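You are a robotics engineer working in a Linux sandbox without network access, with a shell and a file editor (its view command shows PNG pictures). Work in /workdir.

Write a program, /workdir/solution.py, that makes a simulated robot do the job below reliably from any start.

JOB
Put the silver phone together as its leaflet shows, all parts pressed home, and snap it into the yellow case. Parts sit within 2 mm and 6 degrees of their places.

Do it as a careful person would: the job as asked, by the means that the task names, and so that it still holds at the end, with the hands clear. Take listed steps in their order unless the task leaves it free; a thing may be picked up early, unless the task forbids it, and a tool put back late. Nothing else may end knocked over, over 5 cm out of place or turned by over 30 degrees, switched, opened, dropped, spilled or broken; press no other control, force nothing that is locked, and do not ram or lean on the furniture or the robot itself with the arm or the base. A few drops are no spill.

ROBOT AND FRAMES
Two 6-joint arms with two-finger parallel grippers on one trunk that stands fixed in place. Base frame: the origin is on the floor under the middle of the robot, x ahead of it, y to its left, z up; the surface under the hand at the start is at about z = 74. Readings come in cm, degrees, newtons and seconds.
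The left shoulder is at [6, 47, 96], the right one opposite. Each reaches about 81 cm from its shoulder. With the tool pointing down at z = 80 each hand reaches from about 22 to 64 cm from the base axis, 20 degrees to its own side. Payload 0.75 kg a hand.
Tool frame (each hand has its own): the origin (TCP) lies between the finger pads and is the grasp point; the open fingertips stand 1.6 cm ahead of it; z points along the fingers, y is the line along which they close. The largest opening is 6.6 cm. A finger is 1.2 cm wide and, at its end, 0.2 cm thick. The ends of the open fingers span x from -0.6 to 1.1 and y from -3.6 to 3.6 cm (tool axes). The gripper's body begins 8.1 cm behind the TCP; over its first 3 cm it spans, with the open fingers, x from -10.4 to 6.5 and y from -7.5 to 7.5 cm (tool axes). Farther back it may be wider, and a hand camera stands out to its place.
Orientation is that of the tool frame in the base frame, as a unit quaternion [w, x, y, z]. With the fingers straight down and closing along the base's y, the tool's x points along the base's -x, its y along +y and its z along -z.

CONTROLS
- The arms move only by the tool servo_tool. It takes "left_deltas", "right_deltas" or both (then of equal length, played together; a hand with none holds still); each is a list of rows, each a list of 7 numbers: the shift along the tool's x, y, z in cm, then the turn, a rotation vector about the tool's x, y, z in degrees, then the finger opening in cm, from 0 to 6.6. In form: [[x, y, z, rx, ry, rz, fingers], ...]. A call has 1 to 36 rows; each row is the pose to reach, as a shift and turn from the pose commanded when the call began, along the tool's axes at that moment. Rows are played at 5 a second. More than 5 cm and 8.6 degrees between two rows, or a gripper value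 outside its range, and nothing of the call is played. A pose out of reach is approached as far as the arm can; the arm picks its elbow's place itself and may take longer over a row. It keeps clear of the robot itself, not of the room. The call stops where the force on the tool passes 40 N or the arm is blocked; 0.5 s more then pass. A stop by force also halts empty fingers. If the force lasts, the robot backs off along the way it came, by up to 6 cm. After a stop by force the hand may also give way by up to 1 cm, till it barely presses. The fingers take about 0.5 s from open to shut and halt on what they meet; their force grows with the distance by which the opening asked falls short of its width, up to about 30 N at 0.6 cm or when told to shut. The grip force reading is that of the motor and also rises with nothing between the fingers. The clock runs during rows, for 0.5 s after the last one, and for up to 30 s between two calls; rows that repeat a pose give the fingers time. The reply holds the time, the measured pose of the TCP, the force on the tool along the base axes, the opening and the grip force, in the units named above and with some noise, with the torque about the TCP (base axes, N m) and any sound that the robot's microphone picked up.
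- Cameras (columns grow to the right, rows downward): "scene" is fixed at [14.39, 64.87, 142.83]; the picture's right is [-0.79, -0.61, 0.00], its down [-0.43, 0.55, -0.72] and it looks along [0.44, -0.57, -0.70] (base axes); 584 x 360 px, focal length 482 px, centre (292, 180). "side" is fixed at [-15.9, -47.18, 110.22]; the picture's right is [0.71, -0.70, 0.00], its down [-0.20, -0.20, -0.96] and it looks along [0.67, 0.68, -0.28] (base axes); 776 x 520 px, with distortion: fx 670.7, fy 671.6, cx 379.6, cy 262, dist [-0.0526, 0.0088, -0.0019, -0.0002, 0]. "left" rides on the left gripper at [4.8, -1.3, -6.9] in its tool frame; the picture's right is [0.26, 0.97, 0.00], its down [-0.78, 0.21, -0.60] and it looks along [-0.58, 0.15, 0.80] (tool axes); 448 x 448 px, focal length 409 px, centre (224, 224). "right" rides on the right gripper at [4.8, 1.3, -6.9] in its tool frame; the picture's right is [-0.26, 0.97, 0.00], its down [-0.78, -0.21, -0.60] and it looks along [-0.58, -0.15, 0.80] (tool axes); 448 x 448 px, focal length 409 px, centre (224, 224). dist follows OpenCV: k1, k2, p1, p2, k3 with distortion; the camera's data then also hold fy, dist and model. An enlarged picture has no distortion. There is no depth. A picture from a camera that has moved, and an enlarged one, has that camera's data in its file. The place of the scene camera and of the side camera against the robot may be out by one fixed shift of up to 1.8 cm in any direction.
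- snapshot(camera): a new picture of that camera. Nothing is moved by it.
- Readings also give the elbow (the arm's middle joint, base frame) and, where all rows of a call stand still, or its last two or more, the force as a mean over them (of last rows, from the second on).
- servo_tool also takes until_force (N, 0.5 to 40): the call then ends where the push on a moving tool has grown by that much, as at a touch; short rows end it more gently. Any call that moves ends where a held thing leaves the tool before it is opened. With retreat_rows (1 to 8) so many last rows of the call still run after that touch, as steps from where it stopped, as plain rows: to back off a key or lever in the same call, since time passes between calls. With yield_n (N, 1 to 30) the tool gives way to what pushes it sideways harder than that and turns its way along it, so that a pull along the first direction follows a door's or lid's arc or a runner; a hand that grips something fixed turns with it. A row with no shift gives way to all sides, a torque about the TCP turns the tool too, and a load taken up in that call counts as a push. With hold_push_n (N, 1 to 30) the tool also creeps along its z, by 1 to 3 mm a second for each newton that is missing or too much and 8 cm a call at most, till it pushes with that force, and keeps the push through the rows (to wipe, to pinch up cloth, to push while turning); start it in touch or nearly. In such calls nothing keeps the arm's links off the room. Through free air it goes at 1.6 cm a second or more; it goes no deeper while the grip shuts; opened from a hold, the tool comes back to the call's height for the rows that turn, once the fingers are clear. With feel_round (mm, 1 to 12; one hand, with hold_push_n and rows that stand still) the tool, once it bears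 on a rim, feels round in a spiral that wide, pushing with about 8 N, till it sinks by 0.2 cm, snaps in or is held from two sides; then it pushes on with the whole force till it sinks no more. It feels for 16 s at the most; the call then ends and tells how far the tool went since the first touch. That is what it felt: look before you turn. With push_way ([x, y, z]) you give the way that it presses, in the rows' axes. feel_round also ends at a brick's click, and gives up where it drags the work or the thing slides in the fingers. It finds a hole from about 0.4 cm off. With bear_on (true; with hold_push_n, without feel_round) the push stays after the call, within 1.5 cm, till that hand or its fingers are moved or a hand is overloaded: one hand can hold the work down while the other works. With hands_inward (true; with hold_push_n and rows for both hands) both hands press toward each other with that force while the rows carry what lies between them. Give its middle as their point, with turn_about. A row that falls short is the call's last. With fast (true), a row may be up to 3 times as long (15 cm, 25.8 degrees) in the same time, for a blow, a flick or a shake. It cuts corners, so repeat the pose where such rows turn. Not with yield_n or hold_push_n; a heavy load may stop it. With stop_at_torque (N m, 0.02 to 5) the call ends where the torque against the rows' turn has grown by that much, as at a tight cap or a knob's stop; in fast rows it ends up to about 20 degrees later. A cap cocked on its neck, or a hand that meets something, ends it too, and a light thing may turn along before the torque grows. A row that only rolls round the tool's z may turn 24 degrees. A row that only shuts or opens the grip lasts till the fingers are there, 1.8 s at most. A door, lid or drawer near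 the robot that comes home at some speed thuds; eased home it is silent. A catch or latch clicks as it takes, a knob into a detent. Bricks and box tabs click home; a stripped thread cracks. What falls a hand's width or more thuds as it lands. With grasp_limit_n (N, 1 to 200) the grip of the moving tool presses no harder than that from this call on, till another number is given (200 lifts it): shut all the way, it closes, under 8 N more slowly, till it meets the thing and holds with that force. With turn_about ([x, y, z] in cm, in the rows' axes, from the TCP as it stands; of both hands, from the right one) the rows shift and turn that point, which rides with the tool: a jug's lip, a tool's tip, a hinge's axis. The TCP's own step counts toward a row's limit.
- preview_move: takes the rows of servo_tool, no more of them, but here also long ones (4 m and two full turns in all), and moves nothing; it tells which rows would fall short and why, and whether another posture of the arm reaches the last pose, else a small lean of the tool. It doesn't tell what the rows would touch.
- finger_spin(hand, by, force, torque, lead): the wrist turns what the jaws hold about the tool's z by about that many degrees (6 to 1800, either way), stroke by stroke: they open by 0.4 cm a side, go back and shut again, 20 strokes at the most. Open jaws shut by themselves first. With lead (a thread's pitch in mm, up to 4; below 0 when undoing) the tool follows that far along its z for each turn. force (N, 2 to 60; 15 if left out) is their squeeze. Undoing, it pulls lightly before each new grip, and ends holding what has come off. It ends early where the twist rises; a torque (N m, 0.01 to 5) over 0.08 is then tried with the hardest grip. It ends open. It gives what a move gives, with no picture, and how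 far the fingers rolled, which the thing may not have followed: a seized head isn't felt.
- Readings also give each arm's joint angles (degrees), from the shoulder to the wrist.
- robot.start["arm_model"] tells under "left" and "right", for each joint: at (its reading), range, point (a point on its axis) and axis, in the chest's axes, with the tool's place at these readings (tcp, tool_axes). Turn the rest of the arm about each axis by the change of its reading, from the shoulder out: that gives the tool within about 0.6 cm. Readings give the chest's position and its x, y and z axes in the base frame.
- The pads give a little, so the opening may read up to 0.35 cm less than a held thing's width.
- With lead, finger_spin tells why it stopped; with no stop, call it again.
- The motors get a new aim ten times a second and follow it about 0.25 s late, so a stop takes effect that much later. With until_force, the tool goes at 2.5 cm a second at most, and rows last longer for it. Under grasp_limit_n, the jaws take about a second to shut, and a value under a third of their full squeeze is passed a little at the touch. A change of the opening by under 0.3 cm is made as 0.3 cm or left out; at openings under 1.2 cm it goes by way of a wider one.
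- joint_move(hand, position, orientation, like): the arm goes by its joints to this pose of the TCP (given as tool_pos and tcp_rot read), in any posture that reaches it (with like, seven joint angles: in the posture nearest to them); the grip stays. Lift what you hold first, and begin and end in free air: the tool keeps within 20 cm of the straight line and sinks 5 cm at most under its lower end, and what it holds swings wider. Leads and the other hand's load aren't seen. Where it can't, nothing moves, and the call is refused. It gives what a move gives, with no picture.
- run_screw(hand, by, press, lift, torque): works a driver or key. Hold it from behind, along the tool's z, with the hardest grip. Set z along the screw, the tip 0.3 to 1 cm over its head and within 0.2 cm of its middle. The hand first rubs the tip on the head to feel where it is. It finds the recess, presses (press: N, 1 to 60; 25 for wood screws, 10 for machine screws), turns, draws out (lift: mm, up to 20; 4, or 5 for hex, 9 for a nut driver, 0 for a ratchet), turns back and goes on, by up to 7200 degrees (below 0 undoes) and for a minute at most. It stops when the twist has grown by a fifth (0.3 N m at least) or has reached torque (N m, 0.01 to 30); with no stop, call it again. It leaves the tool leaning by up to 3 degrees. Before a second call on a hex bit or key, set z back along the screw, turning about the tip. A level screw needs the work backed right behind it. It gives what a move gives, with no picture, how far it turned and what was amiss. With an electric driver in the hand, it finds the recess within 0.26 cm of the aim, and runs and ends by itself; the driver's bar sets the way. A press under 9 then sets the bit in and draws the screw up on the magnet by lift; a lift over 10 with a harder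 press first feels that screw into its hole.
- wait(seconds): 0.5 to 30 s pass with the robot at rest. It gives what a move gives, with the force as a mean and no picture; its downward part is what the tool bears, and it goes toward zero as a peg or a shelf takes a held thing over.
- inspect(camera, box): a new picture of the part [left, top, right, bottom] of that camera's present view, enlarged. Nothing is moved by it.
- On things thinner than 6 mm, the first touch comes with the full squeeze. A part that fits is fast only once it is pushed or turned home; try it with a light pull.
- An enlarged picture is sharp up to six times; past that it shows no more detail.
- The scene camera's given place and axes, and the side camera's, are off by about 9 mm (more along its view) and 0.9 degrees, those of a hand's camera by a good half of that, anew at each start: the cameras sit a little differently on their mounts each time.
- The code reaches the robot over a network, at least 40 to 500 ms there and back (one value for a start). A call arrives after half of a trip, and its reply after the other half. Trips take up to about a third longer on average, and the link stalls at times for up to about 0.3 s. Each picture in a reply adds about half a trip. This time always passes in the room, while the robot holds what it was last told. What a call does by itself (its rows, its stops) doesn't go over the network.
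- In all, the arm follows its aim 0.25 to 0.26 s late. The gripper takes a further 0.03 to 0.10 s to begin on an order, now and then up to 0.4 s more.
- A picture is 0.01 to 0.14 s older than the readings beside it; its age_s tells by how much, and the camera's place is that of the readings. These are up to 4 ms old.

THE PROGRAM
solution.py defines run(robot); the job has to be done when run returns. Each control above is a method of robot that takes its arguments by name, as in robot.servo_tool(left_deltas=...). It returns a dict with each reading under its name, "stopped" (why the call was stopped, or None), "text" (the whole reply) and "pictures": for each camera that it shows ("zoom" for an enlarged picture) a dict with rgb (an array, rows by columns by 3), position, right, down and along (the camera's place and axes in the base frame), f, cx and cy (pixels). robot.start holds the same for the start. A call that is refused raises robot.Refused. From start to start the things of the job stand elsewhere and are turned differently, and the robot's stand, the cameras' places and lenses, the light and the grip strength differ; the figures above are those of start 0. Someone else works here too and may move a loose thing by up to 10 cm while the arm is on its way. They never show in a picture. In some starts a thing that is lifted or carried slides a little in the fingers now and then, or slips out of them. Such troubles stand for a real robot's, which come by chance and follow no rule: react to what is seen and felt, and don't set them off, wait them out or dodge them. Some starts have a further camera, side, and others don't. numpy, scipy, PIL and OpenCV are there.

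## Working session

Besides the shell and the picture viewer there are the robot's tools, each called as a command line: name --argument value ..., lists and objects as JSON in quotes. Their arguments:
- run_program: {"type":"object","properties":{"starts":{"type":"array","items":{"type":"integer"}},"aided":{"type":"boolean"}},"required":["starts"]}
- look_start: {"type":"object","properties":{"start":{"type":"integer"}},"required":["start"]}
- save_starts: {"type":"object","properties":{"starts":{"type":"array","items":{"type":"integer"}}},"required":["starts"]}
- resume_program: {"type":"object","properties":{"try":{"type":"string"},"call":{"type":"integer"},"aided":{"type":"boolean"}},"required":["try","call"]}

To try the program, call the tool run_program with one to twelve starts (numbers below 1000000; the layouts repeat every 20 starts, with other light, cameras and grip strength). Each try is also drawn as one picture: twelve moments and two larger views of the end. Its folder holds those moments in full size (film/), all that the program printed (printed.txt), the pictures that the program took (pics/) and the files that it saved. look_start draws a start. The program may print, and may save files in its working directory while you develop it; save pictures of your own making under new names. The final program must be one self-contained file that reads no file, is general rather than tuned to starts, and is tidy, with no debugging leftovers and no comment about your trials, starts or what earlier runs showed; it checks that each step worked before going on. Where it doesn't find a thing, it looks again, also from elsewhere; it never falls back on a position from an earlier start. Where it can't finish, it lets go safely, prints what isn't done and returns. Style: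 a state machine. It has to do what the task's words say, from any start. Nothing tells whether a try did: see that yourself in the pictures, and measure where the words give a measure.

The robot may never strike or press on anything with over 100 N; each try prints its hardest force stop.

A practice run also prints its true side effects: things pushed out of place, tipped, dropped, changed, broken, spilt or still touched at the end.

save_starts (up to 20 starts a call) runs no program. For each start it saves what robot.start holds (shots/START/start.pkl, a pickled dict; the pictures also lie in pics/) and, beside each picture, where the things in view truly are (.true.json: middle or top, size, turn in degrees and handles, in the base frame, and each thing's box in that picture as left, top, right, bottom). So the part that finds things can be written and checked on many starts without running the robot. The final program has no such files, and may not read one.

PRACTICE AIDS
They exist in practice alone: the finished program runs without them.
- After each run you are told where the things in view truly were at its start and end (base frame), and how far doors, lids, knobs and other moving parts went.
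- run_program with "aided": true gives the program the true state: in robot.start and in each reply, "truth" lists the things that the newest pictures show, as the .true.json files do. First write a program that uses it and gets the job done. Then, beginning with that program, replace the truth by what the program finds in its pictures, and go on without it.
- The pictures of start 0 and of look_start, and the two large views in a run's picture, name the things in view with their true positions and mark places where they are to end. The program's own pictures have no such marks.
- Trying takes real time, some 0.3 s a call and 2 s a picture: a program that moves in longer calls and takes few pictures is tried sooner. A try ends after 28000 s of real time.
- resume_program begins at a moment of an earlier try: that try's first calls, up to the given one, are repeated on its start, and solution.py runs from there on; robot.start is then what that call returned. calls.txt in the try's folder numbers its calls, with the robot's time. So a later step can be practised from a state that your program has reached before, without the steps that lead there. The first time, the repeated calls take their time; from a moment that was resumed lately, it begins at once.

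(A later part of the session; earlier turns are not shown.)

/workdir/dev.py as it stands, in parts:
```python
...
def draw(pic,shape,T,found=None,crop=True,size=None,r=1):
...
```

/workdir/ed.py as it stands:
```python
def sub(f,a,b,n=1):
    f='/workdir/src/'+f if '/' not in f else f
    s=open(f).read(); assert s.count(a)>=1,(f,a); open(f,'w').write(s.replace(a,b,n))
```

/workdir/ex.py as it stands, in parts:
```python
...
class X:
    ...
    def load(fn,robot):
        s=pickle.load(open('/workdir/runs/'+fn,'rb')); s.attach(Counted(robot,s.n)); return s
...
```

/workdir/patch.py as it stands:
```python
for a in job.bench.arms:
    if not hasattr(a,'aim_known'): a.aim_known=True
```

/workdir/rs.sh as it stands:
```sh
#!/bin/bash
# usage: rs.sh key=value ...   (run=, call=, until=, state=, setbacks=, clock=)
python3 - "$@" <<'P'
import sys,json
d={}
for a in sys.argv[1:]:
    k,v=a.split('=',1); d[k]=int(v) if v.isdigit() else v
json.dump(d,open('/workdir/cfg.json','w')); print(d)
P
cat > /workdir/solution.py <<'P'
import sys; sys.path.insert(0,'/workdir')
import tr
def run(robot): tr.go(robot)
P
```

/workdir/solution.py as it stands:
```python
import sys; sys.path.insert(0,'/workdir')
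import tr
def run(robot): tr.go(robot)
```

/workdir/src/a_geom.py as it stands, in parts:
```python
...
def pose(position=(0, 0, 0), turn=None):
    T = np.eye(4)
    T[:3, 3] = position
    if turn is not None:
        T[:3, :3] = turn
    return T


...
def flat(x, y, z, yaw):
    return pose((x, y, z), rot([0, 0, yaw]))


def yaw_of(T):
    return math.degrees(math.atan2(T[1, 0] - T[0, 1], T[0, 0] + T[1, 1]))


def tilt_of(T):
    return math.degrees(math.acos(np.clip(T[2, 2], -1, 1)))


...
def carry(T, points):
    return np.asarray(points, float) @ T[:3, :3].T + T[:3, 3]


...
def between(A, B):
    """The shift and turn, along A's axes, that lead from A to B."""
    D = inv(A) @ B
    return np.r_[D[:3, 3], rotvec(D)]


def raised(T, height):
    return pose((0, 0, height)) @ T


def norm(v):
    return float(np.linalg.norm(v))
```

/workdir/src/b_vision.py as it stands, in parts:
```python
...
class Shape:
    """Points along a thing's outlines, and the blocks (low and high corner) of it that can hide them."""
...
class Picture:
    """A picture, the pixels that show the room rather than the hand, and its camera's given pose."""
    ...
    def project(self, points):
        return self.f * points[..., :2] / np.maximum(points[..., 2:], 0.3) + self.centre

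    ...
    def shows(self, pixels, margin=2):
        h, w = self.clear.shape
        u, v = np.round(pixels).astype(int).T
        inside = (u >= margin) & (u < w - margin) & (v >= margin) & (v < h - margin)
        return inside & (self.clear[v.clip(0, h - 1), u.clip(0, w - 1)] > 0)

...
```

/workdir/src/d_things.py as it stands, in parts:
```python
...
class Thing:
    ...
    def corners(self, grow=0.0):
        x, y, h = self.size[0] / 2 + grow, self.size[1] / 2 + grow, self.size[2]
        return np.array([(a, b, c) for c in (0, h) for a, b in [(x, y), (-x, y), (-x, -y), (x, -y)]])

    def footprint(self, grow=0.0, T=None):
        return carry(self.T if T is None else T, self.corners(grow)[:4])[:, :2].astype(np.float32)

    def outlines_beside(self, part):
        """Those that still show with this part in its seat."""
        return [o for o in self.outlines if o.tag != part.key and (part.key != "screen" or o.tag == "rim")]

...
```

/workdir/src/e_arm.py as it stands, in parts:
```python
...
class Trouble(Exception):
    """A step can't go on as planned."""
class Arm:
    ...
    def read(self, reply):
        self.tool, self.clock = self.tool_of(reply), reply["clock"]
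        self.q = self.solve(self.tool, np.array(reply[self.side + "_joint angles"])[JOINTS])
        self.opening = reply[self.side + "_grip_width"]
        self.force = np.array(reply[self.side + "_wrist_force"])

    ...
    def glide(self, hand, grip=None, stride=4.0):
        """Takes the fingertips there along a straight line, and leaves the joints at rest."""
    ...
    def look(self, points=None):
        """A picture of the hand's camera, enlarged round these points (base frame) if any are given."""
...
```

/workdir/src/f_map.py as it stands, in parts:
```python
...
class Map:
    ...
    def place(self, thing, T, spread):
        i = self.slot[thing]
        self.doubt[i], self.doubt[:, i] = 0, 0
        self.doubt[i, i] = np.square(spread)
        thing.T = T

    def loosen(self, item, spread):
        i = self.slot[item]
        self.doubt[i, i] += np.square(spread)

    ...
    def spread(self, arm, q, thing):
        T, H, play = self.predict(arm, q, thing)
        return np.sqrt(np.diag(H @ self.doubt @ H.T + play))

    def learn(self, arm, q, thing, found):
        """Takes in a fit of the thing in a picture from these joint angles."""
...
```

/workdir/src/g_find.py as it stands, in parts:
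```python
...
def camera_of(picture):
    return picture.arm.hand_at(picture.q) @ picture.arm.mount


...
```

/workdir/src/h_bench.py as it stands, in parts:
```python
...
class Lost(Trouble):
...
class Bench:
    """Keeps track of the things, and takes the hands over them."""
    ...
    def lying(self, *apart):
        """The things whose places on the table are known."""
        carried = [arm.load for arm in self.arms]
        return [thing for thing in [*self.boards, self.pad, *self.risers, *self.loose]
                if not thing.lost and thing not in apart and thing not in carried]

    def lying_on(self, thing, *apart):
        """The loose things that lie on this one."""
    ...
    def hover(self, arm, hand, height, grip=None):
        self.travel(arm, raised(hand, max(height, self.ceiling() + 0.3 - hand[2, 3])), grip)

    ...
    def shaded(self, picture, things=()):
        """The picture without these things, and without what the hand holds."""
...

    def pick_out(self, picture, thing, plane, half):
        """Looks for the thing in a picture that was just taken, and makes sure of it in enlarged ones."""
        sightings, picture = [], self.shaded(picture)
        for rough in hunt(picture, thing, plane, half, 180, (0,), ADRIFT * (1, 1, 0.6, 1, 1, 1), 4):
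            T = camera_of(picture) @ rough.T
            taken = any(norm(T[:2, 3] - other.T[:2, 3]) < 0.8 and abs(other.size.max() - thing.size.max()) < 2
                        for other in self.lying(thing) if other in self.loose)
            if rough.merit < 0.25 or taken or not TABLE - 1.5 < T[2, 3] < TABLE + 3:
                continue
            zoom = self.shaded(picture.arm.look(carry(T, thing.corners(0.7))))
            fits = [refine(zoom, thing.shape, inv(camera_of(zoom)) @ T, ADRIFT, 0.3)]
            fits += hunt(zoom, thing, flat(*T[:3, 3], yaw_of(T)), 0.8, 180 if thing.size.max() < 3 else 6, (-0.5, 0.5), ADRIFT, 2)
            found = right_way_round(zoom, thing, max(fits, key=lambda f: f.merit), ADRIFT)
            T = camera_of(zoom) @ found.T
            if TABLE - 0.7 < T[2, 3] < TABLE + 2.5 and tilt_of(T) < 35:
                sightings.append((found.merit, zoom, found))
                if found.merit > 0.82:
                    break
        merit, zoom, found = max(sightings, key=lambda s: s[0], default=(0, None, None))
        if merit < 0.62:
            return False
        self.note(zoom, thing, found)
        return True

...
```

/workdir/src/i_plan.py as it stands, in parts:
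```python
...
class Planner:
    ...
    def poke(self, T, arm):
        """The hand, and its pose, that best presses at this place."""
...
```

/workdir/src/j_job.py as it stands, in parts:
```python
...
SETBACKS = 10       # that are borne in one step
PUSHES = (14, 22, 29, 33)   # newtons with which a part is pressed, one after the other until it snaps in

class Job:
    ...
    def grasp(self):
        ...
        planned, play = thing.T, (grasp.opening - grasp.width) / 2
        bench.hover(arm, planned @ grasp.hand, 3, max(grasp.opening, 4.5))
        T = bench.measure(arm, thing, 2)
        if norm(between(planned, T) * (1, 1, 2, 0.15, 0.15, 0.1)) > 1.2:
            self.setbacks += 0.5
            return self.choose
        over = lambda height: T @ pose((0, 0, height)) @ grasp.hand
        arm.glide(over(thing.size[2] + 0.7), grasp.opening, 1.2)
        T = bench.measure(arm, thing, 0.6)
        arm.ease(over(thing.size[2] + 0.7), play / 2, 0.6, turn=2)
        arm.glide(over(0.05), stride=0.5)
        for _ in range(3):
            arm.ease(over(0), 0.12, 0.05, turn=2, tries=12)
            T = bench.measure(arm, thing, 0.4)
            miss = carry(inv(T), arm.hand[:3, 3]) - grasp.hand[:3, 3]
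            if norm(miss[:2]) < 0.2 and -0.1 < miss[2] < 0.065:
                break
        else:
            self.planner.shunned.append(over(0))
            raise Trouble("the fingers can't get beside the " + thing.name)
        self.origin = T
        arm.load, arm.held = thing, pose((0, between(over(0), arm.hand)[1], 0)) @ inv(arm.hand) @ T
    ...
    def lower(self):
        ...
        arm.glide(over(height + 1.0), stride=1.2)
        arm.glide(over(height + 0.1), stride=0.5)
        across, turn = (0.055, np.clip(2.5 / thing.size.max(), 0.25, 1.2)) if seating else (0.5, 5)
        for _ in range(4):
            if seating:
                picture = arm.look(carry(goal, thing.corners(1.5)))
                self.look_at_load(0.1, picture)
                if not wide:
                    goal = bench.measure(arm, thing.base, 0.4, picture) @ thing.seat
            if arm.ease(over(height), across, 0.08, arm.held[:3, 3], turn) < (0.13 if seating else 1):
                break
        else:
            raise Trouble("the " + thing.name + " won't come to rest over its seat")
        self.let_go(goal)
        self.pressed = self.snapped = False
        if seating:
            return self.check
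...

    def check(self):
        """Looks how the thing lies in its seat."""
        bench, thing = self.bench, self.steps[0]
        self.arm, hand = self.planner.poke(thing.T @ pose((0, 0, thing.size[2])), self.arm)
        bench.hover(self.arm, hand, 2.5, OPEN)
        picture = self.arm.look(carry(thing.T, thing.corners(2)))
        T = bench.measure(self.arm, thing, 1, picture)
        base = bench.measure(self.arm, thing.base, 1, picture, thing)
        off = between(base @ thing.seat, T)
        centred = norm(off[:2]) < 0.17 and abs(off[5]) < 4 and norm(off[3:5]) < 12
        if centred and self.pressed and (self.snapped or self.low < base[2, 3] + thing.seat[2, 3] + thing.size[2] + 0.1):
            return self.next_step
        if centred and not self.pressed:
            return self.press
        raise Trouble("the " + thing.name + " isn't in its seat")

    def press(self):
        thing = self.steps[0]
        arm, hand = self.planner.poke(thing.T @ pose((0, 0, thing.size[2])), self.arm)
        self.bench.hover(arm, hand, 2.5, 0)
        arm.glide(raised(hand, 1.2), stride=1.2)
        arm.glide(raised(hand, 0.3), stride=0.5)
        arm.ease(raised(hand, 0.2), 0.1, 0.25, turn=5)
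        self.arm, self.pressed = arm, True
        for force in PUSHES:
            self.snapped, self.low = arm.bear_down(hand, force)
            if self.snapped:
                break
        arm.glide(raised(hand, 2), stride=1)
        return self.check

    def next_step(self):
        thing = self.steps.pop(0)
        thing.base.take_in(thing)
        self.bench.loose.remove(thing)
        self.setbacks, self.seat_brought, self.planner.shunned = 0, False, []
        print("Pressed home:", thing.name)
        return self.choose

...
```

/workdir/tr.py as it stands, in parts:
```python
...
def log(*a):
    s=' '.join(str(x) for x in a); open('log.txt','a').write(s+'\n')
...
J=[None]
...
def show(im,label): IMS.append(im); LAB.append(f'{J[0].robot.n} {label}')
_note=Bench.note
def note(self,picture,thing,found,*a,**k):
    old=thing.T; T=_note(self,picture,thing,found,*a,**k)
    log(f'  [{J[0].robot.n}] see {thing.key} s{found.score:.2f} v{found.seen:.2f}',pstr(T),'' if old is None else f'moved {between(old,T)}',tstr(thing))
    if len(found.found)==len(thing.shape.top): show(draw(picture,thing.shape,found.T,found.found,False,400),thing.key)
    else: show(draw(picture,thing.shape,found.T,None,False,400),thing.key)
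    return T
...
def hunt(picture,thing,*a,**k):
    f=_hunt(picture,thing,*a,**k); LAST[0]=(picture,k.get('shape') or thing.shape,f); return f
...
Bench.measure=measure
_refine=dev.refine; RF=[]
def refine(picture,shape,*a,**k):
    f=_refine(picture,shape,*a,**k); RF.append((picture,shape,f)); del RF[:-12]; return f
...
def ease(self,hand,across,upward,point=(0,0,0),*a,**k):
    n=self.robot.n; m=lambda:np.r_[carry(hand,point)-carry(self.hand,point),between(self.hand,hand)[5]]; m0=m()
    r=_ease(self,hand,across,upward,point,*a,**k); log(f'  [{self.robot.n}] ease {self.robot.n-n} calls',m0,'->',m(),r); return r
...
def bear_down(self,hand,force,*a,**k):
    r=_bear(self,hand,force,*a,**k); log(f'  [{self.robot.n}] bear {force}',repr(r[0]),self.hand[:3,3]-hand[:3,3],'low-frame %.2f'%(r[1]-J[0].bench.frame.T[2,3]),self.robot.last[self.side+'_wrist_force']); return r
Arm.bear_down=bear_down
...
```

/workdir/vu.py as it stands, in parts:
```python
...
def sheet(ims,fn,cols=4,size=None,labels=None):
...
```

```bash
cd /workdir && cut -c1-210 runs/036_start5/log.txt | grep -v "ease 0"; cat > vs.py <<'E'
# stack sheets: python3 vs.py RUN pattern... -> v/a.jpg
import sys,glob,cv2,numpy as np
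run=sys.argv[1]; tiles=[]
for p in sys.argv[2:]:
    for f in sorted(glob.glob(f'/workdir/runs/{run}/s*{p}*.jpg')):
        im=cv2.imread(f)
        for y in range(0,im.shape[0],400):
            for x in range(0,im.shape[1],400):
                t=im[y:y+400,x:x+400]
                if t.mean()>3: tiles.append(np.pad(t,((0,400-t.shape[0]),(0,400-t.shape[1]),(0,0))))
tiles=tiles[-16:]; n=min(4,len(tiles)); tiles+=[tiles[0]*0]*(-len(tiles)%n)
cv2.imwrite('/workdir/v/a.jpg',np.vstack([np.hstack(tiles[i:i+n]) for i in range(0,len(tiles),n)]))
E
python3 vs.py 036_start5 lower_charger check_charger lower_motor
```

```text
[183] t=244 PRESS earpiece
  [187] ease 1 calls [-0.04 -0.11  0.05 -0.05] -> [-0.02  0.01  0.07 -0.05] 0.06640779191010893
  [189] bear 14 '' [-0.03  0.1  -0.08] low-frame 0.41 [-1.8, 1.6, -0.7]
  [191] bear 22 '' [-0.05  0.11 -0.19] low-frame 0.41 [1.9, -2.9, -1.2]
  [193] bear 29 '' [-0.07  0.16 -0.17] low-frame 0.42 [-1.5, 2.4, -0.9]
  [195] bear 33 '' [-0.05  0.17 -0.19] low-frame 0.42 [2.0, -3.0, -1.1]
[196] t=265 CHECK earpiece
  [198] see earpiece s0.85 v1.00 (34.00,3.80,74.16) yaw -70.0 tilt 1.6 moved [-0.1  -0.04 -0.08 -2.19  4.46  0.57] true [33.7, 3.8] z[74.1, 74.5] yaw -71.0 tilt 0
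  [198] see frame s0.89 v0.50 (36.92,-0.66,74.02) yaw -70.3 tilt 0.1 moved [-0.06 -0.04  0.01 -0.    0.01 -0.04] true [36.7, -0.6] z[74.0, 74.6] yaw -70.0 tilt 0
[198] t=266 NEXT_STEP earpiece
[198] t=266 CHOOSE camera
  plan camera left turn 0 at [0.   0.   0.12] lean 0 cost 0.67 seat cpu 0.0
[198] t=266 GRASP camera
  [200] see camera s0.88 v1.00 (55.69,23.64,75.22) yaw -106.1 tilt 2.5 moved [-0.02 -0.08  0.16 -1.15  1.29  0.08] true [55.4, 23.7] z[75.3, 75.7] yaw -106.0 tilt 0
  [202] see camera s0.91 v1.00 (55.70,23.70,75.34) yaw -106.0 tilt 0.2 moved [-0.03  0.02  0.04 -0.14 -0.13  0.24] true [55.4, 23.7] z[75.3, 75.7] yaw -106.0 tilt 0
  [204] see camera s0.89 v1.00 (55.69,23.72,75.30) yaw -106.0 tilt 0.1 moved [-0.02 -0.01  0.   -0.03 -0.09  0.  ] true [55.4, 23.7] z[75.3, 75.7] yaw -106.0 tilt 0
  [205] ease 1 calls [ 0.04 -0.06 -0.07 -0.12] -> [ 0.09  0.06  0.   -0.03] 0.004819448405299909
  [206] see camera s0.90 v1.00 (55.71,23.73,75.33) yaw -106.0 tilt 0.1 moved [-0.02  0.01  0.03 -0.02 -0.09 -0.01] true [55.4, 23.7] z[75.3, 75.7] yaw -106.0 tilt 0
  [211] held s0.93 v0.78 moved [ 0.02  0.01  0.12 -0.15 -0.39 -0.04] opening 2.13 (55.58,23.70,77.78) yaw -106.0 tilt 0.5 true [55.3, 23.7] z[77.8, 78.2] yaw -106.0 tilt 0
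[211] t=281 LOWER camera
  [213] see frame s0.90 v0.48 (36.94,-0.68,74.04) yaw -70.3 tilt 0.1 moved [-0.    0.    0.03 -0.06 -0.   -0.06] true [36.7, -0.6] z[74.0, 74.6] yaw -70.0 tilt 0
  [214] held s0.93 v0.77 moved [ 0.    0.   -0.    0.66 -0.49  0.33] opening 2.13 (36.26,4.54,77.98) yaw -70.1 tilt 0.8 true [36.0, 4.6] z[78.0, 78.4] yaw -70.0 tilt 0
  [217] held s0.94 v0.77 moved [-0.   -0.    0.01  0.04 -0.33  0.09] opening 2.13 (36.38,4.69,74.66) yaw -70.1 tilt 0.1 true [36.1, 4.7] z[74.7, 75.2] yaw -71.0 tilt 1
  [217] see frame s0.86 v0.22 (36.92,-0.67,74.02) yaw -70.6 tilt 0.6 moved [-0.02 -0.02  0.    0.61  0.23 -0.24] true [36.7, -0.6] z[74.0, 74.6] yaw -70.0 tilt 0
  [228] ease 11 calls [ 0.01 -0.08 -0.11  0.42] -> [ 0.02  0.03 -0.02 -0.24] 0.01794540015228563
[230] t=307 CHECK camera
  [232] see camera s0.85 v1.00 (36.39,4.57,74.22) yaw -71.3 tilt 0.8 moved [ 0.03 -0.01  0.06 -0.79 -0.95 -0.76] true [36.1, 4.6] z[74.2, 74.6] yaw -71.0 tilt 0
  [232] see frame s0.74 v0.38 (36.93,-0.65,74.04) yaw -70.4 tilt 0.2 moved [-0.02  0.02  0.03 -0.06  0.22  0.22] true [36.7, -0.6] z[74.0, 74.6] yaw -70.0 tilt 0
[232] t=308 PRESS camera
  [236] heard: snap
  [237] bear 14 'heard: snap' [-0.01  0.05  0.06] low-frame 0.42 [-4.5, 4.8, -0.4]
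[238] t=318 CHECK camera
  [240] see camera s0.94 v1.00 (36.47,4.55,73.92) yaw -70.4 tilt 0.1 moved [ 0.01  0.05 -0.1   0.04 -0.13  0.79] true [36.1, 4.7] z[74.1, 74.5] yaw -71.0 tilt 0
  [240] see frame s0.72 v0.39 (36.94,-0.63,74.03) yaw -70.4 tilt 0.2 moved [-0.03  0.02  0.01 -0.03  0.2   0.05] true [36.7, -0.6] z[74.0, 74.6] yaw -71.0 tilt 0
[240] t=320 NEXT_STEP camera
[240] t=320 CHOOSE charger
  plan charger right turn 0 at [ 0.    0.   -0.08] lean 0 cost 0.48 seat cpu 0.1
[240] t=320 GRASP charger
  [243] see charger s0.85 v0.91 (50.30,-19.10,75.28) yaw -100.2 tilt 0.2 moved [-0.01 -0.05 -0.02 -0.14 -0.08  0.01] true [50.0, -19.1] z[75.3, 75.7] yaw -100.0 tilt 0
  [245] see charger s0.88 v0.91 (50.28,-19.09,75.29) yaw -100.1 tilt 0.2 moved [ 0.   -0.02 -0.01 -0.17 -0.05  0.09] true [50.0, -19.1] z[75.3, 75.7] yaw -100.0 tilt 0
  [249] ease 3 calls [-0.13  0.01 -0.09 -0.11] -> [ 0.01  0.04  0.04 -0.28] 0.10152592072711286
  [250] see charger s0.87 v0.91 (50.29,-19.11,75.27) yaw -100.1 tilt 0.1 moved [ 0.02  0.   -0.03 -0.1   0.04 -0.05] true [50.0, -19.1] z[75.3, 75.7] yaw -100.0 tilt 0
  [255] held s0.82 v0.67 moved [-0.03 -0.01 -0.01 -1.44  0.06 -0.47] opening 1.4 (50.20,-19.21,77.66) yaw -100.1 tilt 1.6 true [49.9, -19.2] z[77.7, 78.1] yaw -100.0 tilt 1
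[255] t=341 LOWER charger
  [257] see frame s1.00 v0.32 (36.94,-0.62,74.02) yaw -70.4 tilt 0.3 moved [-0.03  0.    0.   -0.04 -0.26 -0.04] true [36.7, -0.6] z[74.0, 74.6] yaw -71.0 tilt 0
  [258] held s0.91 v0.66 moved [ 0.03  0.   -0.02 -0.08 -2.83  0.02] opening 1.4 (38.31,-5.79,77.86) yaw -70.2 tilt 3.1 true [38.1, -5.7] z[77.9, 78.3] yaw -70.0 tilt 1
  [261] held s0.76 v0.67 moved [ 0.02 -0.03 -0.06 -1.84  0.75 -0.63] opening 1.4 (38.49,-5.59,74.61) yaw -70.9 tilt 1.8 true [38.2, -5.5] z[74.7, 75.2] yaw -70.0 tilt 3
  [261] see frame s0.97 v0.17 (36.92,-0.65,74.02) yaw -70.4 tilt 0.1 moved [ 0.02 -0.03  0.01 -0.01  0.01  0.03] true [36.7, -0.6] z[74.0, 74.6] yaw -71.0 tilt 0
  [263] ease 2 calls [-0.06 -0.03 -0.05 -0.58] -> [ 0.01 -0.01  0.06 -0.15] 0.09400561269524133
[265] t=353 CHECK charger
  [267] see charger s0.82 v0.91 (38.48,-5.61,74.40) yaw -71.5 tilt 4.8 moved [ 0.    0.05  0.27 -0.53 -4.78 -1.04] true [38.2, -5.6] z[74.2, 74.6] yaw -72.0 tilt 0
  [267] see frame s0.98 v0.35 (36.94,-0.65,74.03) yaw -70.4 tilt 0.1 moved [ 0.02  0.02  0.01 -0.04 -0.02  0.01] true [36.7, -0.6] z[74.0, 74.6] yaw -71.0 tilt 0
[267] t=355 PRESS charger
  [271] heard: snap
  [272] bear 14 'heard: snap' [-0.23 -0.23 -0.34] low-frame 0.51 [-2.3, -2.4, -1.1]
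[273] t=364 CHECK charger
  [275] see charger s0.73 v0.91 (38.47,-5.67,73.98) yaw -72.0 tilt 0.0 moved [ 0.09 -0.04 -0.48 -0.04 -0.   -0.45] true [38.2, -5.6] z[74.1, 74.5] yaw -72.0 tilt 0
  [275] see frame s0.99 v0.35 (36.95,-0.62,74.04) yaw -70.4 tilt 0.1 moved [-0.03  0.02  0.02 -0.06  0.   -0.02] true [36.7, -0.6] z[74.0, 74.6] yaw -71.0 tilt 0
[275] t=366 NEXT_STEP charger
[275] t=366 CHOOSE motor
  plan motor right turn 180 at [0.   0.   0.12] lean 0 cost 0.28 seat cpu 0.0
[275] t=366 GRASP motor
  [278] see motor s0.89 v1.00 (46.88,-29.58,75.28) yaw -28.1 tilt 0.1 moved [-0.04 -0.   -0.02 -0.08 -0.05  0.04] true [46.5, -29.5] z[75.3, 75.7] yaw -28.0 tilt 0
  [280] see motor s0.93 v1.00 (46.87,-29.56,75.25) yaw -28.0 tilt 0.1 moved [-0.03  0.01 -0.04 -0.05  0.06  0.13] true [46.5, -29.5] z[75.3, 75.7] yaw -28.0 tilt 0
  [285] ease 4 calls [ 0.08  0.04 -0.08  0.12] -> [ 0.02 -0.   -0.04  0.01] 0.0
  [286] see motor s0.88 v1.00 (46.86,-29.56,75.26) yaw -28.0 tilt 0.2 moved [-0.02 -0.   -0.03 -0.23  0.05 -0.01] true [46.5, -29.5] z[75.3, 75.7] yaw -28.0 tilt 0
  [291] held s0.82 v0.66 moved [ 0.01  0.   -0.02 -0.71 -0.09  0.04] opening 1.08 (46.80,-29.57,77.56) yaw -27.9 tilt 1.2 true [46.5, -29.5] z[77.6, 78.0] yaw -28.0 tilt 0
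[291] t=391 LOWER motor
  [293] see frame s0.90 v0.47 (36.95,-0.69,74.06) yaw -70.5 tilt 0.1 moved [ 0.06 -0.02  0.04 -0.06 -0.01 -0.07] true [36.7, -0.6] z[74.0, 74.6] yaw -71.0 tilt 0
  [294] held s0.84 v0.66 moved [-0.    0.   -0.    0.34  0.02 -0.21] opening 1.08 (36.93,-6.00,77.62) yaw -70.5 tilt 0.2 true [36.7, -6.0] z[77.7, 78.1] yaw -71.0 tilt 1
  [297] held s0.92 v0.66 moved [ 0.01 -0.    0.02 -0.08 -0.14  0.05] opening 1.08 (37.08,-6.20,74.53) yaw -70.5 tilt 0.2 true [36.8, -6.1] z[74.5, 74.9] yaw -71.0 tilt 0
  measure failed frame [(0.79, 0.09), (0.79, 0.09), (0.79, 0.09)] true [36.7, -0.6] z[74.0, 74.6] yaw -71.0 tilt 0
  TROUBLE the phone isn't where it was
```

View /workdir/v/a.jpg

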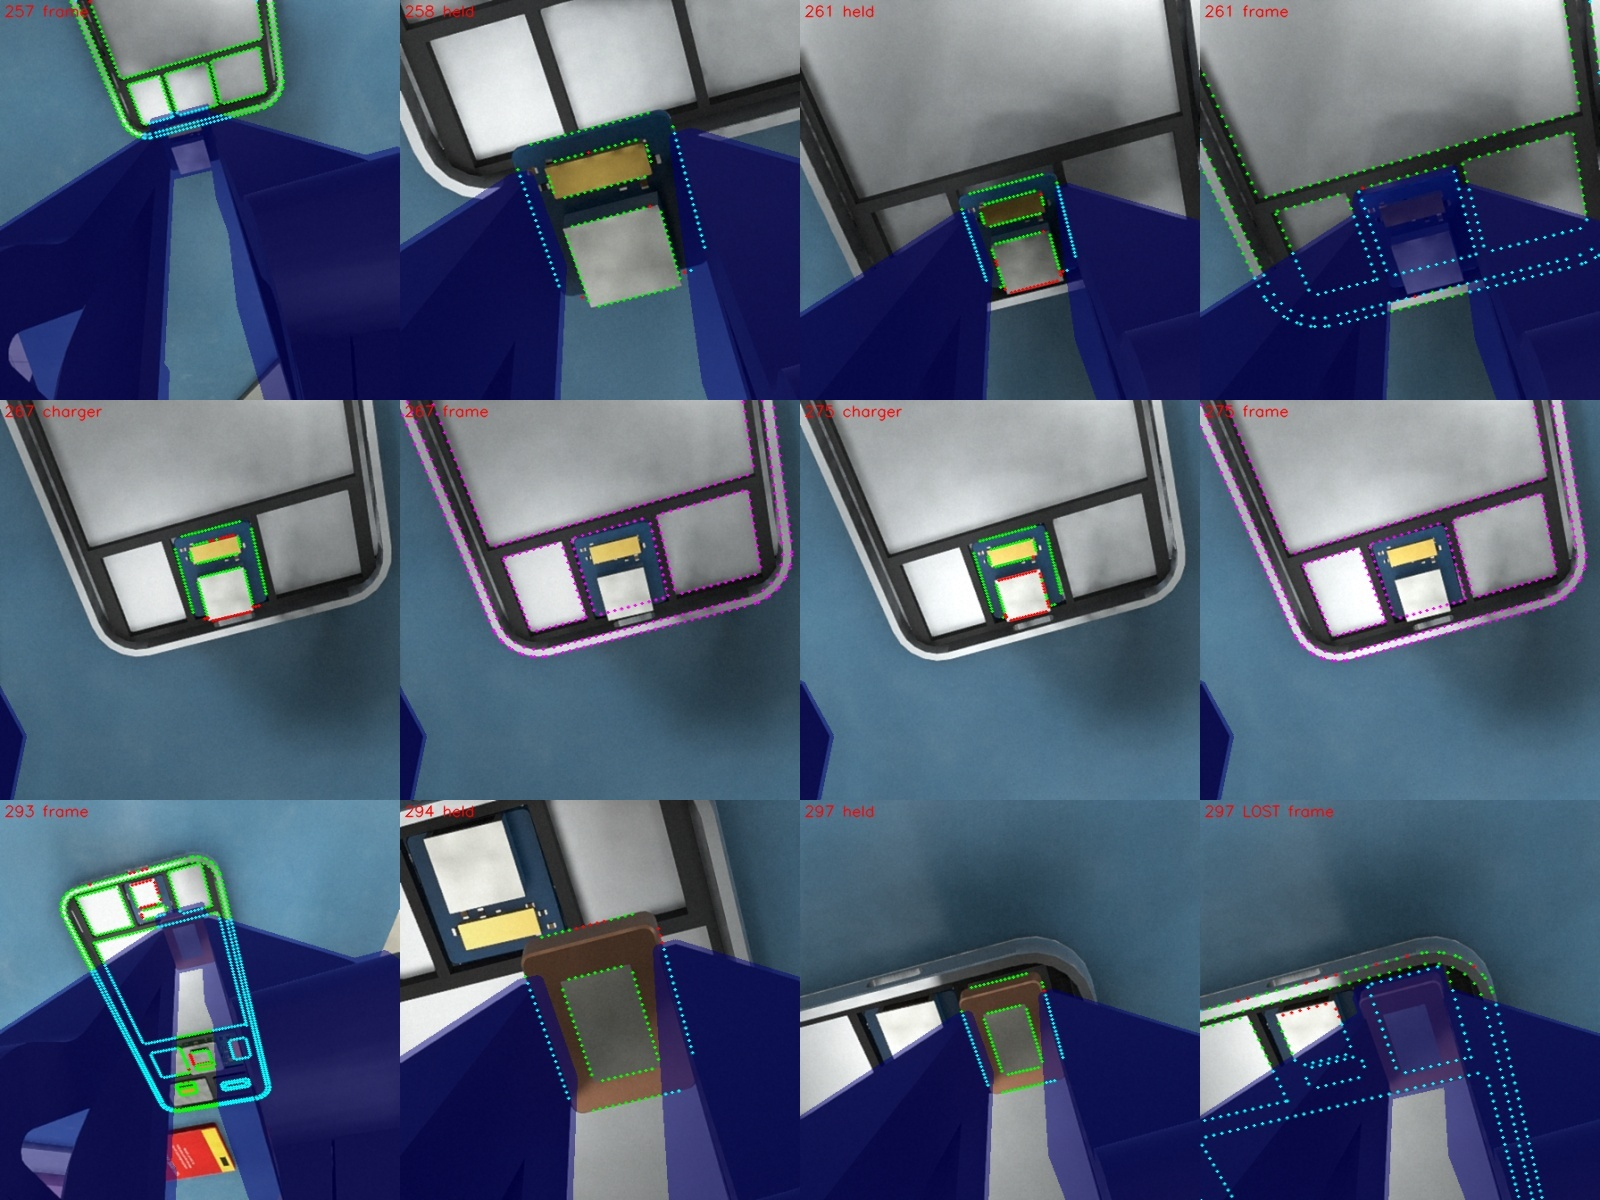

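```bash
cd /workdir
python3 - <<'P'
from ed import sub
s=open('src/h_bench.py').read()
a=s.index('    def note(self'); b=s.index('    def pick_out')
s=s[:a]+'''    def ground(self, T):
        """The height of the table, board or riser on which a thing with about this pose may lie flat."""
        spot = tuple(map(float, T[:2, 3]))
        if all(cv2.pointPolygonTest(board.footprint(), spot, False) < 0 for board in self.boards):
            return TABLE
        return TABLE + min((BOARD_TOP, RISER_TOP), key=lambda z: abs(TABLE + z - T[2, 3]))

    def note(self, picture, thing, found):
        """Takes a sighting into the map, and gives the pose that it shows."""
        T = camera_of(picture) @ found.T
        level, size = self.ground(T), thing.size.max()
        borne = any(cv2.intersectConvexConvex(thing.footprint(0, T), other.footprint())[0] > 0.02
                    for other in self.lying(thing) if other in self.loose and other.size.max() > size)
        lies_flat = not borne and abs(T[2, 3] - level) < 0.22 + 0.6 / size and tilt_of(T) < 1.2 + 6 / size
        moved = thing.lost or not (lies_flat and thing.level) or abs(thing.T[2, 3] - level) > 0.2 or np.any(
            np.abs(between(thing.T, T)[[0, 1, 5]]) > 3 * self.map.spread(picture.arm, picture.q, thing)[[0, 1, 5]] + (0, 0, 1))
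        if not moved:
            self.map.loosen(thing, (0.1, 0.1, 0, 0, 0, 0.5))
        elif lies_flat:
            self.map.place(thing, flat(T[0, 3], T[1, 3], level, yaw_of(T)), FLAT)
        else:
            self.map.place(thing, T, ADRIFT)
        self.map.learn(picture.arm, picture.q, thing, found)
        thing.lost, thing.level = False, lies_flat
        return camera_of(picture) @ found.T

    def measure(self, arm, thing, half, picture=None, under=None, height=0.25):
        """The pose of a thing under the hand, which should be within 'half' cm of where it was, and 'height' cm as high.

        A part that has just been laid in its seat there is named as 'under'."""
        picture = self.shaded(picture or arm.look(carry(thing.T, thing.corners(half))), self.lying_on(thing, under))
        shape = under and Shape(thing.outlines_beside(under), thing.spacing, thing.blocks)
        tilt = 0.4 if thing.level else 4
        lifts = (-height, 0, height) if height > 0.15 else (0,)
        fits = hunt(picture, thing, thing.T, half, 3 + 2 * half, lifts, (0.3, 0.3, 0.6 * height, tilt, tilt, 3), 2, shape=shape)
        if not fits or fits[0].score < 0.6 or fits[0].seen < 0.1:
            raise Lost(thing)
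        return self.note(picture, thing, fits[0])

    def follow(self, arm, thing, T, picture=None):
        """Mends a pose that this hand has only just measured, by whatever a new picture shows of the thing."""
        picture = self.shaded(picture or arm.look(carry(T, thing.corners(0.5))), self.lying_on(thing))
        tilt = 0.3 if thing.level else 2
        found = refine(picture, thing.shape, inv(camera_of(picture)) @ T, (0.08, 0.08, 0.05, tilt, tilt, 0.5), 0.15)
        if found.seen < 0.04:
            return T
        return camera_of(picture) @ found.T if found.score > 0.65 else self.measure(arm, thing, 0.8, picture)

'''+s[b:]
open('src/h_bench.py','w').write(s)
f='j_job.py'
sub(f,"T = bench.measure(arm, thing, 0.6)","T = bench.measure(arm, thing, 0.6, height=0.12 if thing.level else 0.25)")
sub(f,"T = bench.measure(arm, thing, 0.4)","T = bench.follow(arm, thing, T)")
sub(f,"goal = bench.measure(arm, thing.base, 0.4, picture) @ thing.seat","goal = bench.follow(arm, thing.base, goal @ inv(thing.seat), picture) @ thing.seat")
s=open('src/j_job.py').read()
a=s.index('    def check(self'); b=s.index('    def next_step')
s=s[:a]+'''    def check(self):
        """Looks how the thing lies in its seat."""
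        bench, thing = self.bench, self.steps[0]
        self.arm, hand = self.planner.poke(thing.T @ pose((0, 0, thing.size[2])), self.arm)
        bench.hover(self.arm, hand, 2.5, OPEN)
        picture = self.arm.look(carry(thing.T, thing.corners(2)))
        self.seat = bench.measure(self.arm, thing.base, 1, picture, thing) @ thing.seat
        thing.T = raised(self.seat, 0.03 if self.pressed else 0.15)
        off = between(self.seat, bench.measure(self.arm, thing, 1, picture, height=0.12))
        centred = norm(off[:2]) < 0.2 and abs(off[5]) < 5 and norm(off[3:5]) < 12
        if centred and self.pressed and (self.snapped or self.low < 0.1):
            return self.next_step
        if centred and not self.pressed:
            return self.press
        raise Trouble("the " + thing.name + " isn't in its seat")

    def press(self):
        thing = self.steps[0]
        top = self.seat @ pose((0, 0, thing.size[2]))
        arm, hand = self.planner.poke(top, self.arm)
        self.bench.hover(arm, hand, 2.5, 0)
        arm.glide(raised(hand, 1.3), stride=1.2)
        arm.glide(raised(hand, 0.45), stride=0.5)
        arm.ease(raised(hand, 0.35), 0.1, 0.25, turn=5)
        self.arm, self.pressed = arm, True
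        for force in PUSHES:
            self.snapped, low = arm.bear_down(hand, force)
            self.low = low - hand[2, 3]
            if self.snapped:
                break
        arm.glide(raised(hand, 2), stride=1)
        return self.check

'''+s[b:]
open('src/j_job.py','w').write(s)
sub('/workdir/tr.py',"_refine=dev.refine","""_follow=Bench.follow
def follow(self,arm,thing,T,*a,**k):
    RF.clear(); R=_follow(self,arm,thing,T,*a,**k); p,sh,f=RF[0]; show(draw(p,sh,f.T,f.found,False,400),'follow '+thing.key)
    log(f'  [{arm.robot.n}] follow {thing.key} s{f.score:.2f} v{f.seen:.2f}',between(T,R)); return R
Bench.follow=follow
_refine=dev.refine""")
sub('/workdir/tr.py',"'low-frame %.2f'%(r[1]-J[0].bench.frame.T[2,3]),self.robot.last[self.side+'_wrist_force']","'low %.2f'%(r[1]-hand[2,3]),REC[-2]['force']")
P
./rs.sh run=036_start5 call=291 setbacks=1 clock=1200
```

```text
{'run': '036_start5', 'call': 291, 'setbacks': 1, 'clock': 1200}
```

resume_program --try "036_start5" --call 291 --aided true

```text
start 5: the program ran to its end; ended at 488 s after 69 calls; force stops 1, the hardest at 42 N; side effects: sp speaker is still touched; picture: runs/037_start5/film.png
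truly, at the start (base frame, cm): yellow phone case middle [56.6, -5.9, 74.4], turned -89.0 degrees; earpiece speaker middle [46.4, 24.8, 75.5], turned -7.0 degrees; square loudspeaker middle [48.2, -24.3, 75.5], turned -120.0 degrees; vibration motor middle [46.5, -29.5, 75.5], turned -28.0 degrees; silver phone frame middle [43.5, -5.2, 74.3], turned -110.0 degrees; green logic board middle [53.1, 13.4, 75.4], turned -97.0 degrees; steel shield lid middle [55.2, 18.7, 75.4], turned -83.0 degrees; camera module middle [55.4, 23.7, 75.5], turned -106.0 degrees; blue charging board middle [50.0, -19.1, 75.5], turned -100.0 degrees; slim red battery middle [36.1, 11.1, 74.2], turned -158.0 degrees; black touch screen middle [56.3, -26.9, 75.4], turned -111.0 degrees; square parts board middle [53.0, -25.8, 74.6], turned -108.0 degrees; square parts board middle [49.9, 18.9, 74.6], turned -97.0 degrees
truly, at the end (base frame, cm): yellow phone case middle [56.6, -5.9, 74.4], turned -89.0 degrees; earpiece speaker middle [33.7, 3.9, 74.3], turned -71.0 degrees; square loudspeaker middle [39.8, -5.0, 74.3], turned 110.0 degrees; vibration motor middle [36.7, -6.1, 74.3], turned -71.0 degrees; silver phone frame middle [36.6, -0.6, 74.3], turned -71.0 degrees; green logic board middle [35.7, 2.1, 74.3], turned -70.0 degrees; steel shield lid middle [35.6, 2.1, 74.5], turned -71.0 degrees; camera module middle [36.1, 4.7, 74.3], turned -71.0 degrees; blue charging board middle [38.2, -5.6, 74.3], turned -72.0 degrees; slim red battery middle [36.1, 11.1, 74.2], turned -158.0 degrees; black touch screen middle [56.3, -26.9, 75.4], turned -111.0 degrees; square parts board middle [53.0, -25.8, 74.6], turned -108.0 degrees; square parts board middle [49.9, 18.9, 74.6],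 turned -97.0 degrees; green lead middle [40.9, 45.5, 74.2]; smartphone leaflet middle [78.3, -10.4, 87.3], turned -96.0 degrees; green plug middle [52.2, 48.9, 74.5], turned -90.0 degrees
Pressed home: vibration motor
[360] press speaker: Setback: stopped in row 8 (right hand): the force on the tool passed its limit at 42 N (the readings are from after the stop); the commanded pose is now the measured one
stopped by cfg
calls 360 pics 13 clock 488
```

```bash
cd /workdir && cut -c1-210 runs/037_start5/log.txt | grep -v "ease 0"
```

```text
[291] t=391 LOWER motor
  [293] see frame s0.89 v0.46 (36.96,-0.70,74.07) yaw -70.5 tilt 0.1 moved [ 0.07 -0.01  0.06 -0.02  0.   -0.1 ] true [36.7, -0.6] z[74.0, 74.6] yaw -71.0 tilt 0
  [294] held s0.79 v0.66 moved [-0.    0.   -0.01  0.33  0.16 -0.2 ] opening 1.08 (36.97,-6.08,77.66) yaw -70.6 tilt 0.0 true [36.7, -6.0] z[77.7, 78.1] yaw -71.0 tilt 1
  [297] held s0.97 v0.66 moved [ 0.02 -0.    0.03  0.44 -0.45 -0.03] opening 1.08 (37.05,-6.25,74.55) yaw -70.7 tilt 0.6 true [36.8, -6.2] z[74.5, 74.9] yaw -71.0 tilt 0
  [297] follow frame s0.82 v0.08 [-0.04  0.   -0.04 -0.03  0.1   0.13]
  [301] ease 4 calls [-0.02  0.11 -0.07 -0.31] -> [-0.03 -0.01  0.02  0.26] 0.019258700231972625
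[303] t=408 CHECK motor
  [305] see frame s0.90 v0.38 (36.94,-0.66,74.00) yaw -70.6 tilt 0.5 moved [-0.02 -0.01 -0.02  0.4  -0.37 -0.05] true [36.7, -0.6] z[74.0, 74.6] yaw -71.0 tilt 0
  [305] see motor s0.79 v1.00 (37.01,-6.17,74.23) yaw -70.8 tilt 4.8 moved [ 0.02 -0.01 -0.05 -2.92 -3.66 -0.22] true [36.7, -6.1] z[74.1, 74.7] yaw -71.0 tilt 5
[305] t=409 PRESS motor
  [310] ease 2 calls [ 0.01  0.12  0.   -0.18] -> [ 0.04  0.08 -0.04  0.07] 0.0026191642016186734
  [312] bear 14 '' [-0.01 -0.07 -0.04] low -0.03 [-0.2 -2.4 21.2]
  [314] bear 22 '' [-0.03 -0.06 -0.04] low -0.02 [ 2.5  3.3 25.8]
  [316] bear 29 '' [-0.03 -0.07 -0.05] low -0.02 [ 6.4  7.6 36.4]
  [318] bear 33 '' [-0.03 -0.08 -0.05] low -0.02 [ 2.8  4.6 37.7]
[319] t=432 CHECK motor
  [321] see frame s0.91 v0.40 (36.92,-0.69,74.00) yaw -70.6 tilt 0.5 moved [ 0.01 -0.02 -0.02  0.31 -0.34 -0.07] true [36.7, -0.6] z[74.0, 74.6] yaw -71.0 tilt 0
  [321] see motor s0.88 v1.00 (37.00,-6.14,74.02) yaw -71.2 tilt 3.2 moved [-0.02  0.02 -0.14  2.82  1.12 -0.68] true [36.7, -6.1] z[74.1, 74.5] yaw -71.0 tilt 0
[321] t=433 NEXT_STEP motor
[321] t=433 CHOOSE speaker
  plan speaker right turn 0 at [0.   0.   0.18] lean 12 cost 0.72 seat cpu 0.0
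[321] t=433 GRASP speaker
  [323] see speaker s1.00 v1.00 (48.57,-24.33,75.30) yaw 59.8 tilt 0.2 moved [-0.03  0.04 -0.01 -0.2   0.01  0.01] true [48.2, -24.3] z[75.3, 75.7] yaw -120.0 tilt 0
  [325] see speaker s1.00 v1.00 (48.56,-24.34,75.31) yaw 59.8 tilt 0.2 moved [-0.02  0.02  0.01  0.13  0.09  0.01] true [48.2, -24.3] z[75.3, 75.7] yaw -120.0 tilt 0
  [327] ease 1 calls [-0.01 -0.04 -0.16 -0.04] -> [-0.02  0.02  0.01  0.04] 0.014151924124064408
  [328] follow speaker s0.93 v1.00 [-0.   -0.01  0.01  0.09  0.01  0.03]
  [333] held s1.00 v0.77 moved [-0.04  0.   -0.04  0.26  0.17  0.08] opening 1.57 (48.53,-24.35,77.75) yaw 59.8 tilt 0.8 true [48.2, -24.3] z[77.7, 78.2] yaw -120.0 tilt 0
[333] t=448 LOWER speaker
  [336] see frame s0.99 v0.29 (36.93,-0.67,74.04) yaw -70.5 tilt 0.1 moved [-0.    0.01  0.02 -0.02 -0.03  0.05] true [36.7, -0.6] z[74.0, 74.6] yaw -71.0 tilt 0
  [337] held s0.98 v0.77 moved [ 0.    0.   -0.    0.06 -0.02  0.08] opening 1.57 (40.09,-5.09,77.54) yaw -70.4 tilt 0.1 true [39.8, -5.1] z[77.5, 77.9] yaw 109.0 tilt 1
  [340] held s0.87 v0.77 moved [ 0.   -0.01 -0.01 -0.51  0.25 -0.08] opening 1.57 (40.04,-5.08,74.59) yaw -70.7 tilt 0.6 true [39.8, -5.0] z[74.5, 75.0] yaw 109.0 tilt 1
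  [340] follow frame s0.90 v0.16 [-0.   -0.   -0.01 -0.25 -0.02 -0.04]
  [342] ease 2 calls [ 0.06  0.02 -0.12 -0.28] -> [-0.01  0.01 -0.04  0.06] 0.0
[344] t=463 CHECK speaker
  [347] see frame s0.89 v0.28 (36.94,-0.66,74.00) yaw -70.5 tilt 0.2 moved [-0.    0.02 -0.02 -0.17 -0.01 -0.07] true [36.7, -0.6] z[74.0, 74.6] yaw -71.0 tilt 0
  [347] see speaker s0.73 v1.00 (40.13,-5.04,74.28) yaw -70.5 tilt 1.3 moved [-0.01  0.01  0.02 -0.87  0.87  0.01] true [39.9, -5.0] z[74.2, 74.7] yaw 110.0 tilt 2
[347] t=466 PRESS speaker
  [353] ease 3 calls [ 0.1   0.04 -0.01  0.11] -> [-0.04 -0.01 -0.05 -0.14] 0.0
  [355] bear 14 '' [-0.06 -0.07 -0.01] low 0.01 [ 3.2  3.5 19.2]
  [357] bear 22 '' [-0.07 -0.09 -0.  ] low 0.01 [-0.2 -0.8 24.5]
  [359] bear 29 '' [-0.07 -0.09 -0.01] low 0.02 [-3.9 -2.1 30.6]
  [360] stopped: stopped in row 8 (right hand): the force on the tool passed its limit at 42 N (the readings are from after the stop); the commanded pose is now the measured one
  TROUBLE stopped in row 8 (right hand): the force on the tool passed its limit at 42 N (the readings are from after the stop); the commanded pose is now the measured one
```

```bash
cd /workdir
python3 - <<'P'
import pickle,numpy as np,cv2
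from vu import sheet
d=pickle.load(open('runs/006_start5/out.pkl','rb'))
print([k for k in d][:60])
k=[k for k in d if 'speaker' in str(k)][0]; print(type(d[k]), d[k].keys() if isinstance(d[k],dict) else '')
P
```

```text
['T', ('silver phone frame', 0), ('silver phone frame', 1), ('silver phone frame', 2), ('silver phone frame', 3), ('yellow phone case', 0), ('yellow phone case', 1), ('yellow phone case', 2), ('yellow phone case', 3), ('slim red battery', 0), ('slim red battery', 1), ('slim red battery', 2), ('slim red battery', 3), ('green logic board', 0), ('green logic board', 1), ('green logic board', 2), ('green logic board', 3), ('steel shield lid', 0), ('steel shield lid', 1), ('steel shield lid', 2), ('steel shield lid', 3), ('camera module', 0), ('camera module', 1), ('camera module', 2), ('camera module', 3), ('earpiece speaker', 0), ('earpiece speaker', 1), ('earpiece speaker', 2), ('earpiece speaker', 3), ('left', 6.6), ('left', 5), ('left', 3), ('left', 1.5), ('left', 0), ('blue charging board', 0), ('blue charging board', 1), ('blue charging board', 2), ('blue charging board', 3), ('square loudspeaker', 0), ('square loudspeaker', 1), ('square loudspeaker', 2), ('square loudspeaker', 3), ('vibration motor', 0), ('vibration motor', 1), ('vibration motor', 2), ('vibration motor', 3), ('black touch screen', 0), ('black touch screen', 1), ('black touch screen', 2), ('black touch screen', 3), ('right', 6.6), ('right', 5), ('right', 3), ('right', 1.5), ('right', 0)]
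<class 'dict'> dict_keys(['position', 'right', 'down', 'along', 'f', 'cx', 'cy', 'age_s', 'rgb', 'tp', 'tR', 'grip', 'side'])
```

```bash
cd /workdir && python3 - <<'P'
from dev import *
d=pickle.load(open('runs/006_start5/out.pkl','rb'))
print(type(d['T']))
ims=[];lab=[]
for n in ('square loudspeaker','vibration motor','earpiece speaker'):
    for k in range(4):
        p=d[n,k]; im=p['rgb']; t=d['T'][n] if isinstance(d['T'],dict) else None
        P=Picture(p); px=P.project(carry(inv(P.given),[t['centre']]))[0]
        r=int(2.2*P.f/carry(inv(P.given),t['centre'])[2]); u,v=px.astype(int)
        c=im[max(0,v-r):v+r,max(0,u-r):u+r]; ims.append(np.ascontiguousarray(c)); lab.append(n[:9]+str(k))
sheet(ims,'v/a.jpg',4,330,lab)
P
```

```text
<class 'dict'>
```

View /workdir/v/a.jpg

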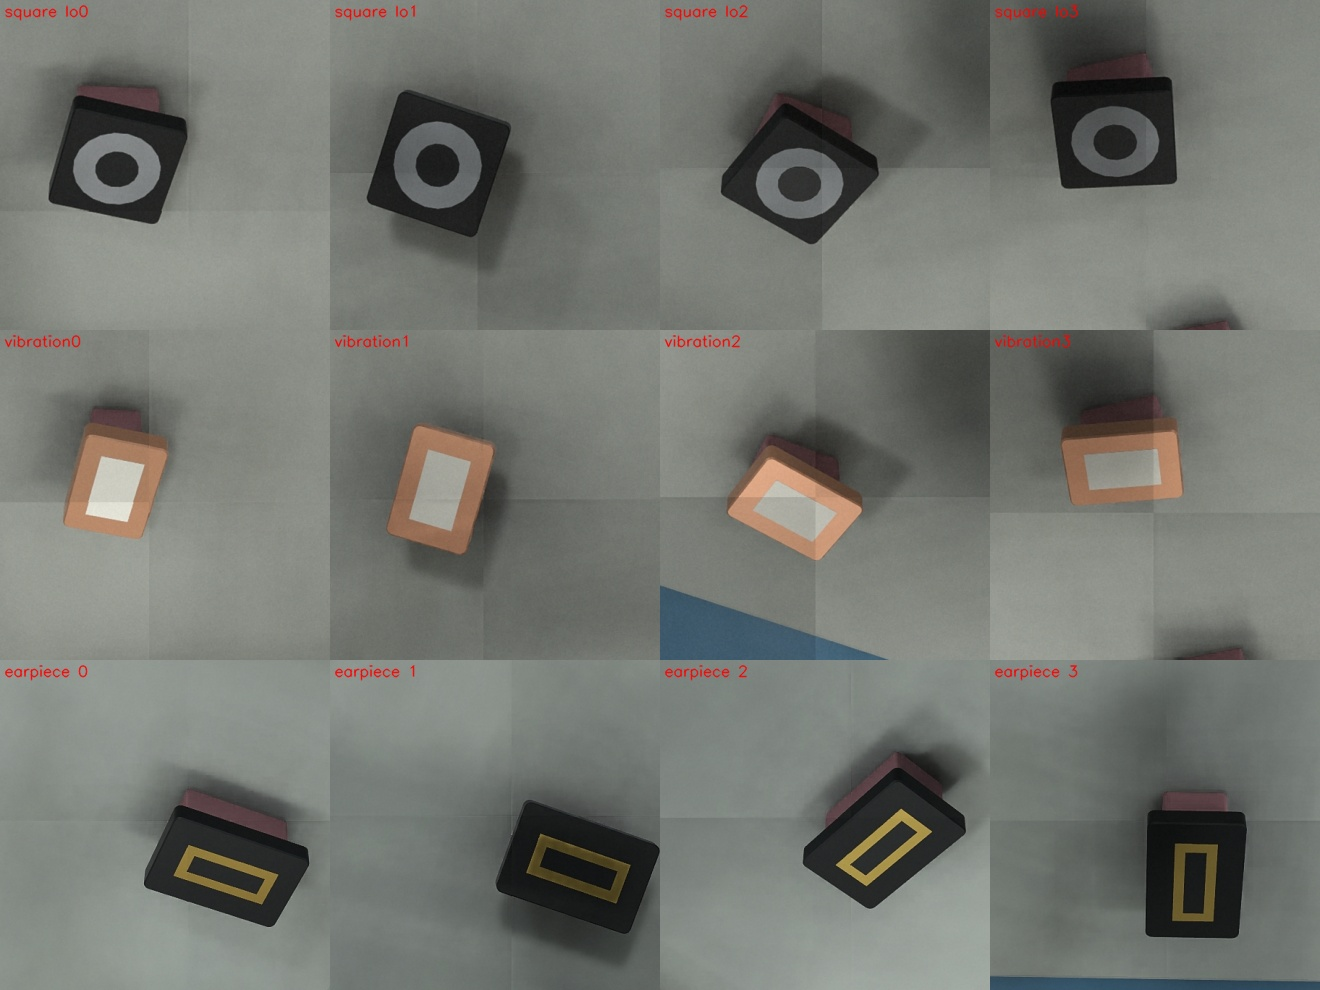

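```bash
cd /workdir && python3 - <<'P'
from ed import sub
sub('j_job.py',"PUSHES = (14, 22, 29, 33) ","PUSHES = (14, 21, 27)     ")
P
./rs.sh run=037_start5 call=347 setbacks=1 clock=1200
```

```text
{'run': '037_start5', 'call': 347, 'setbacks': 1, 'clock': 1200}
```

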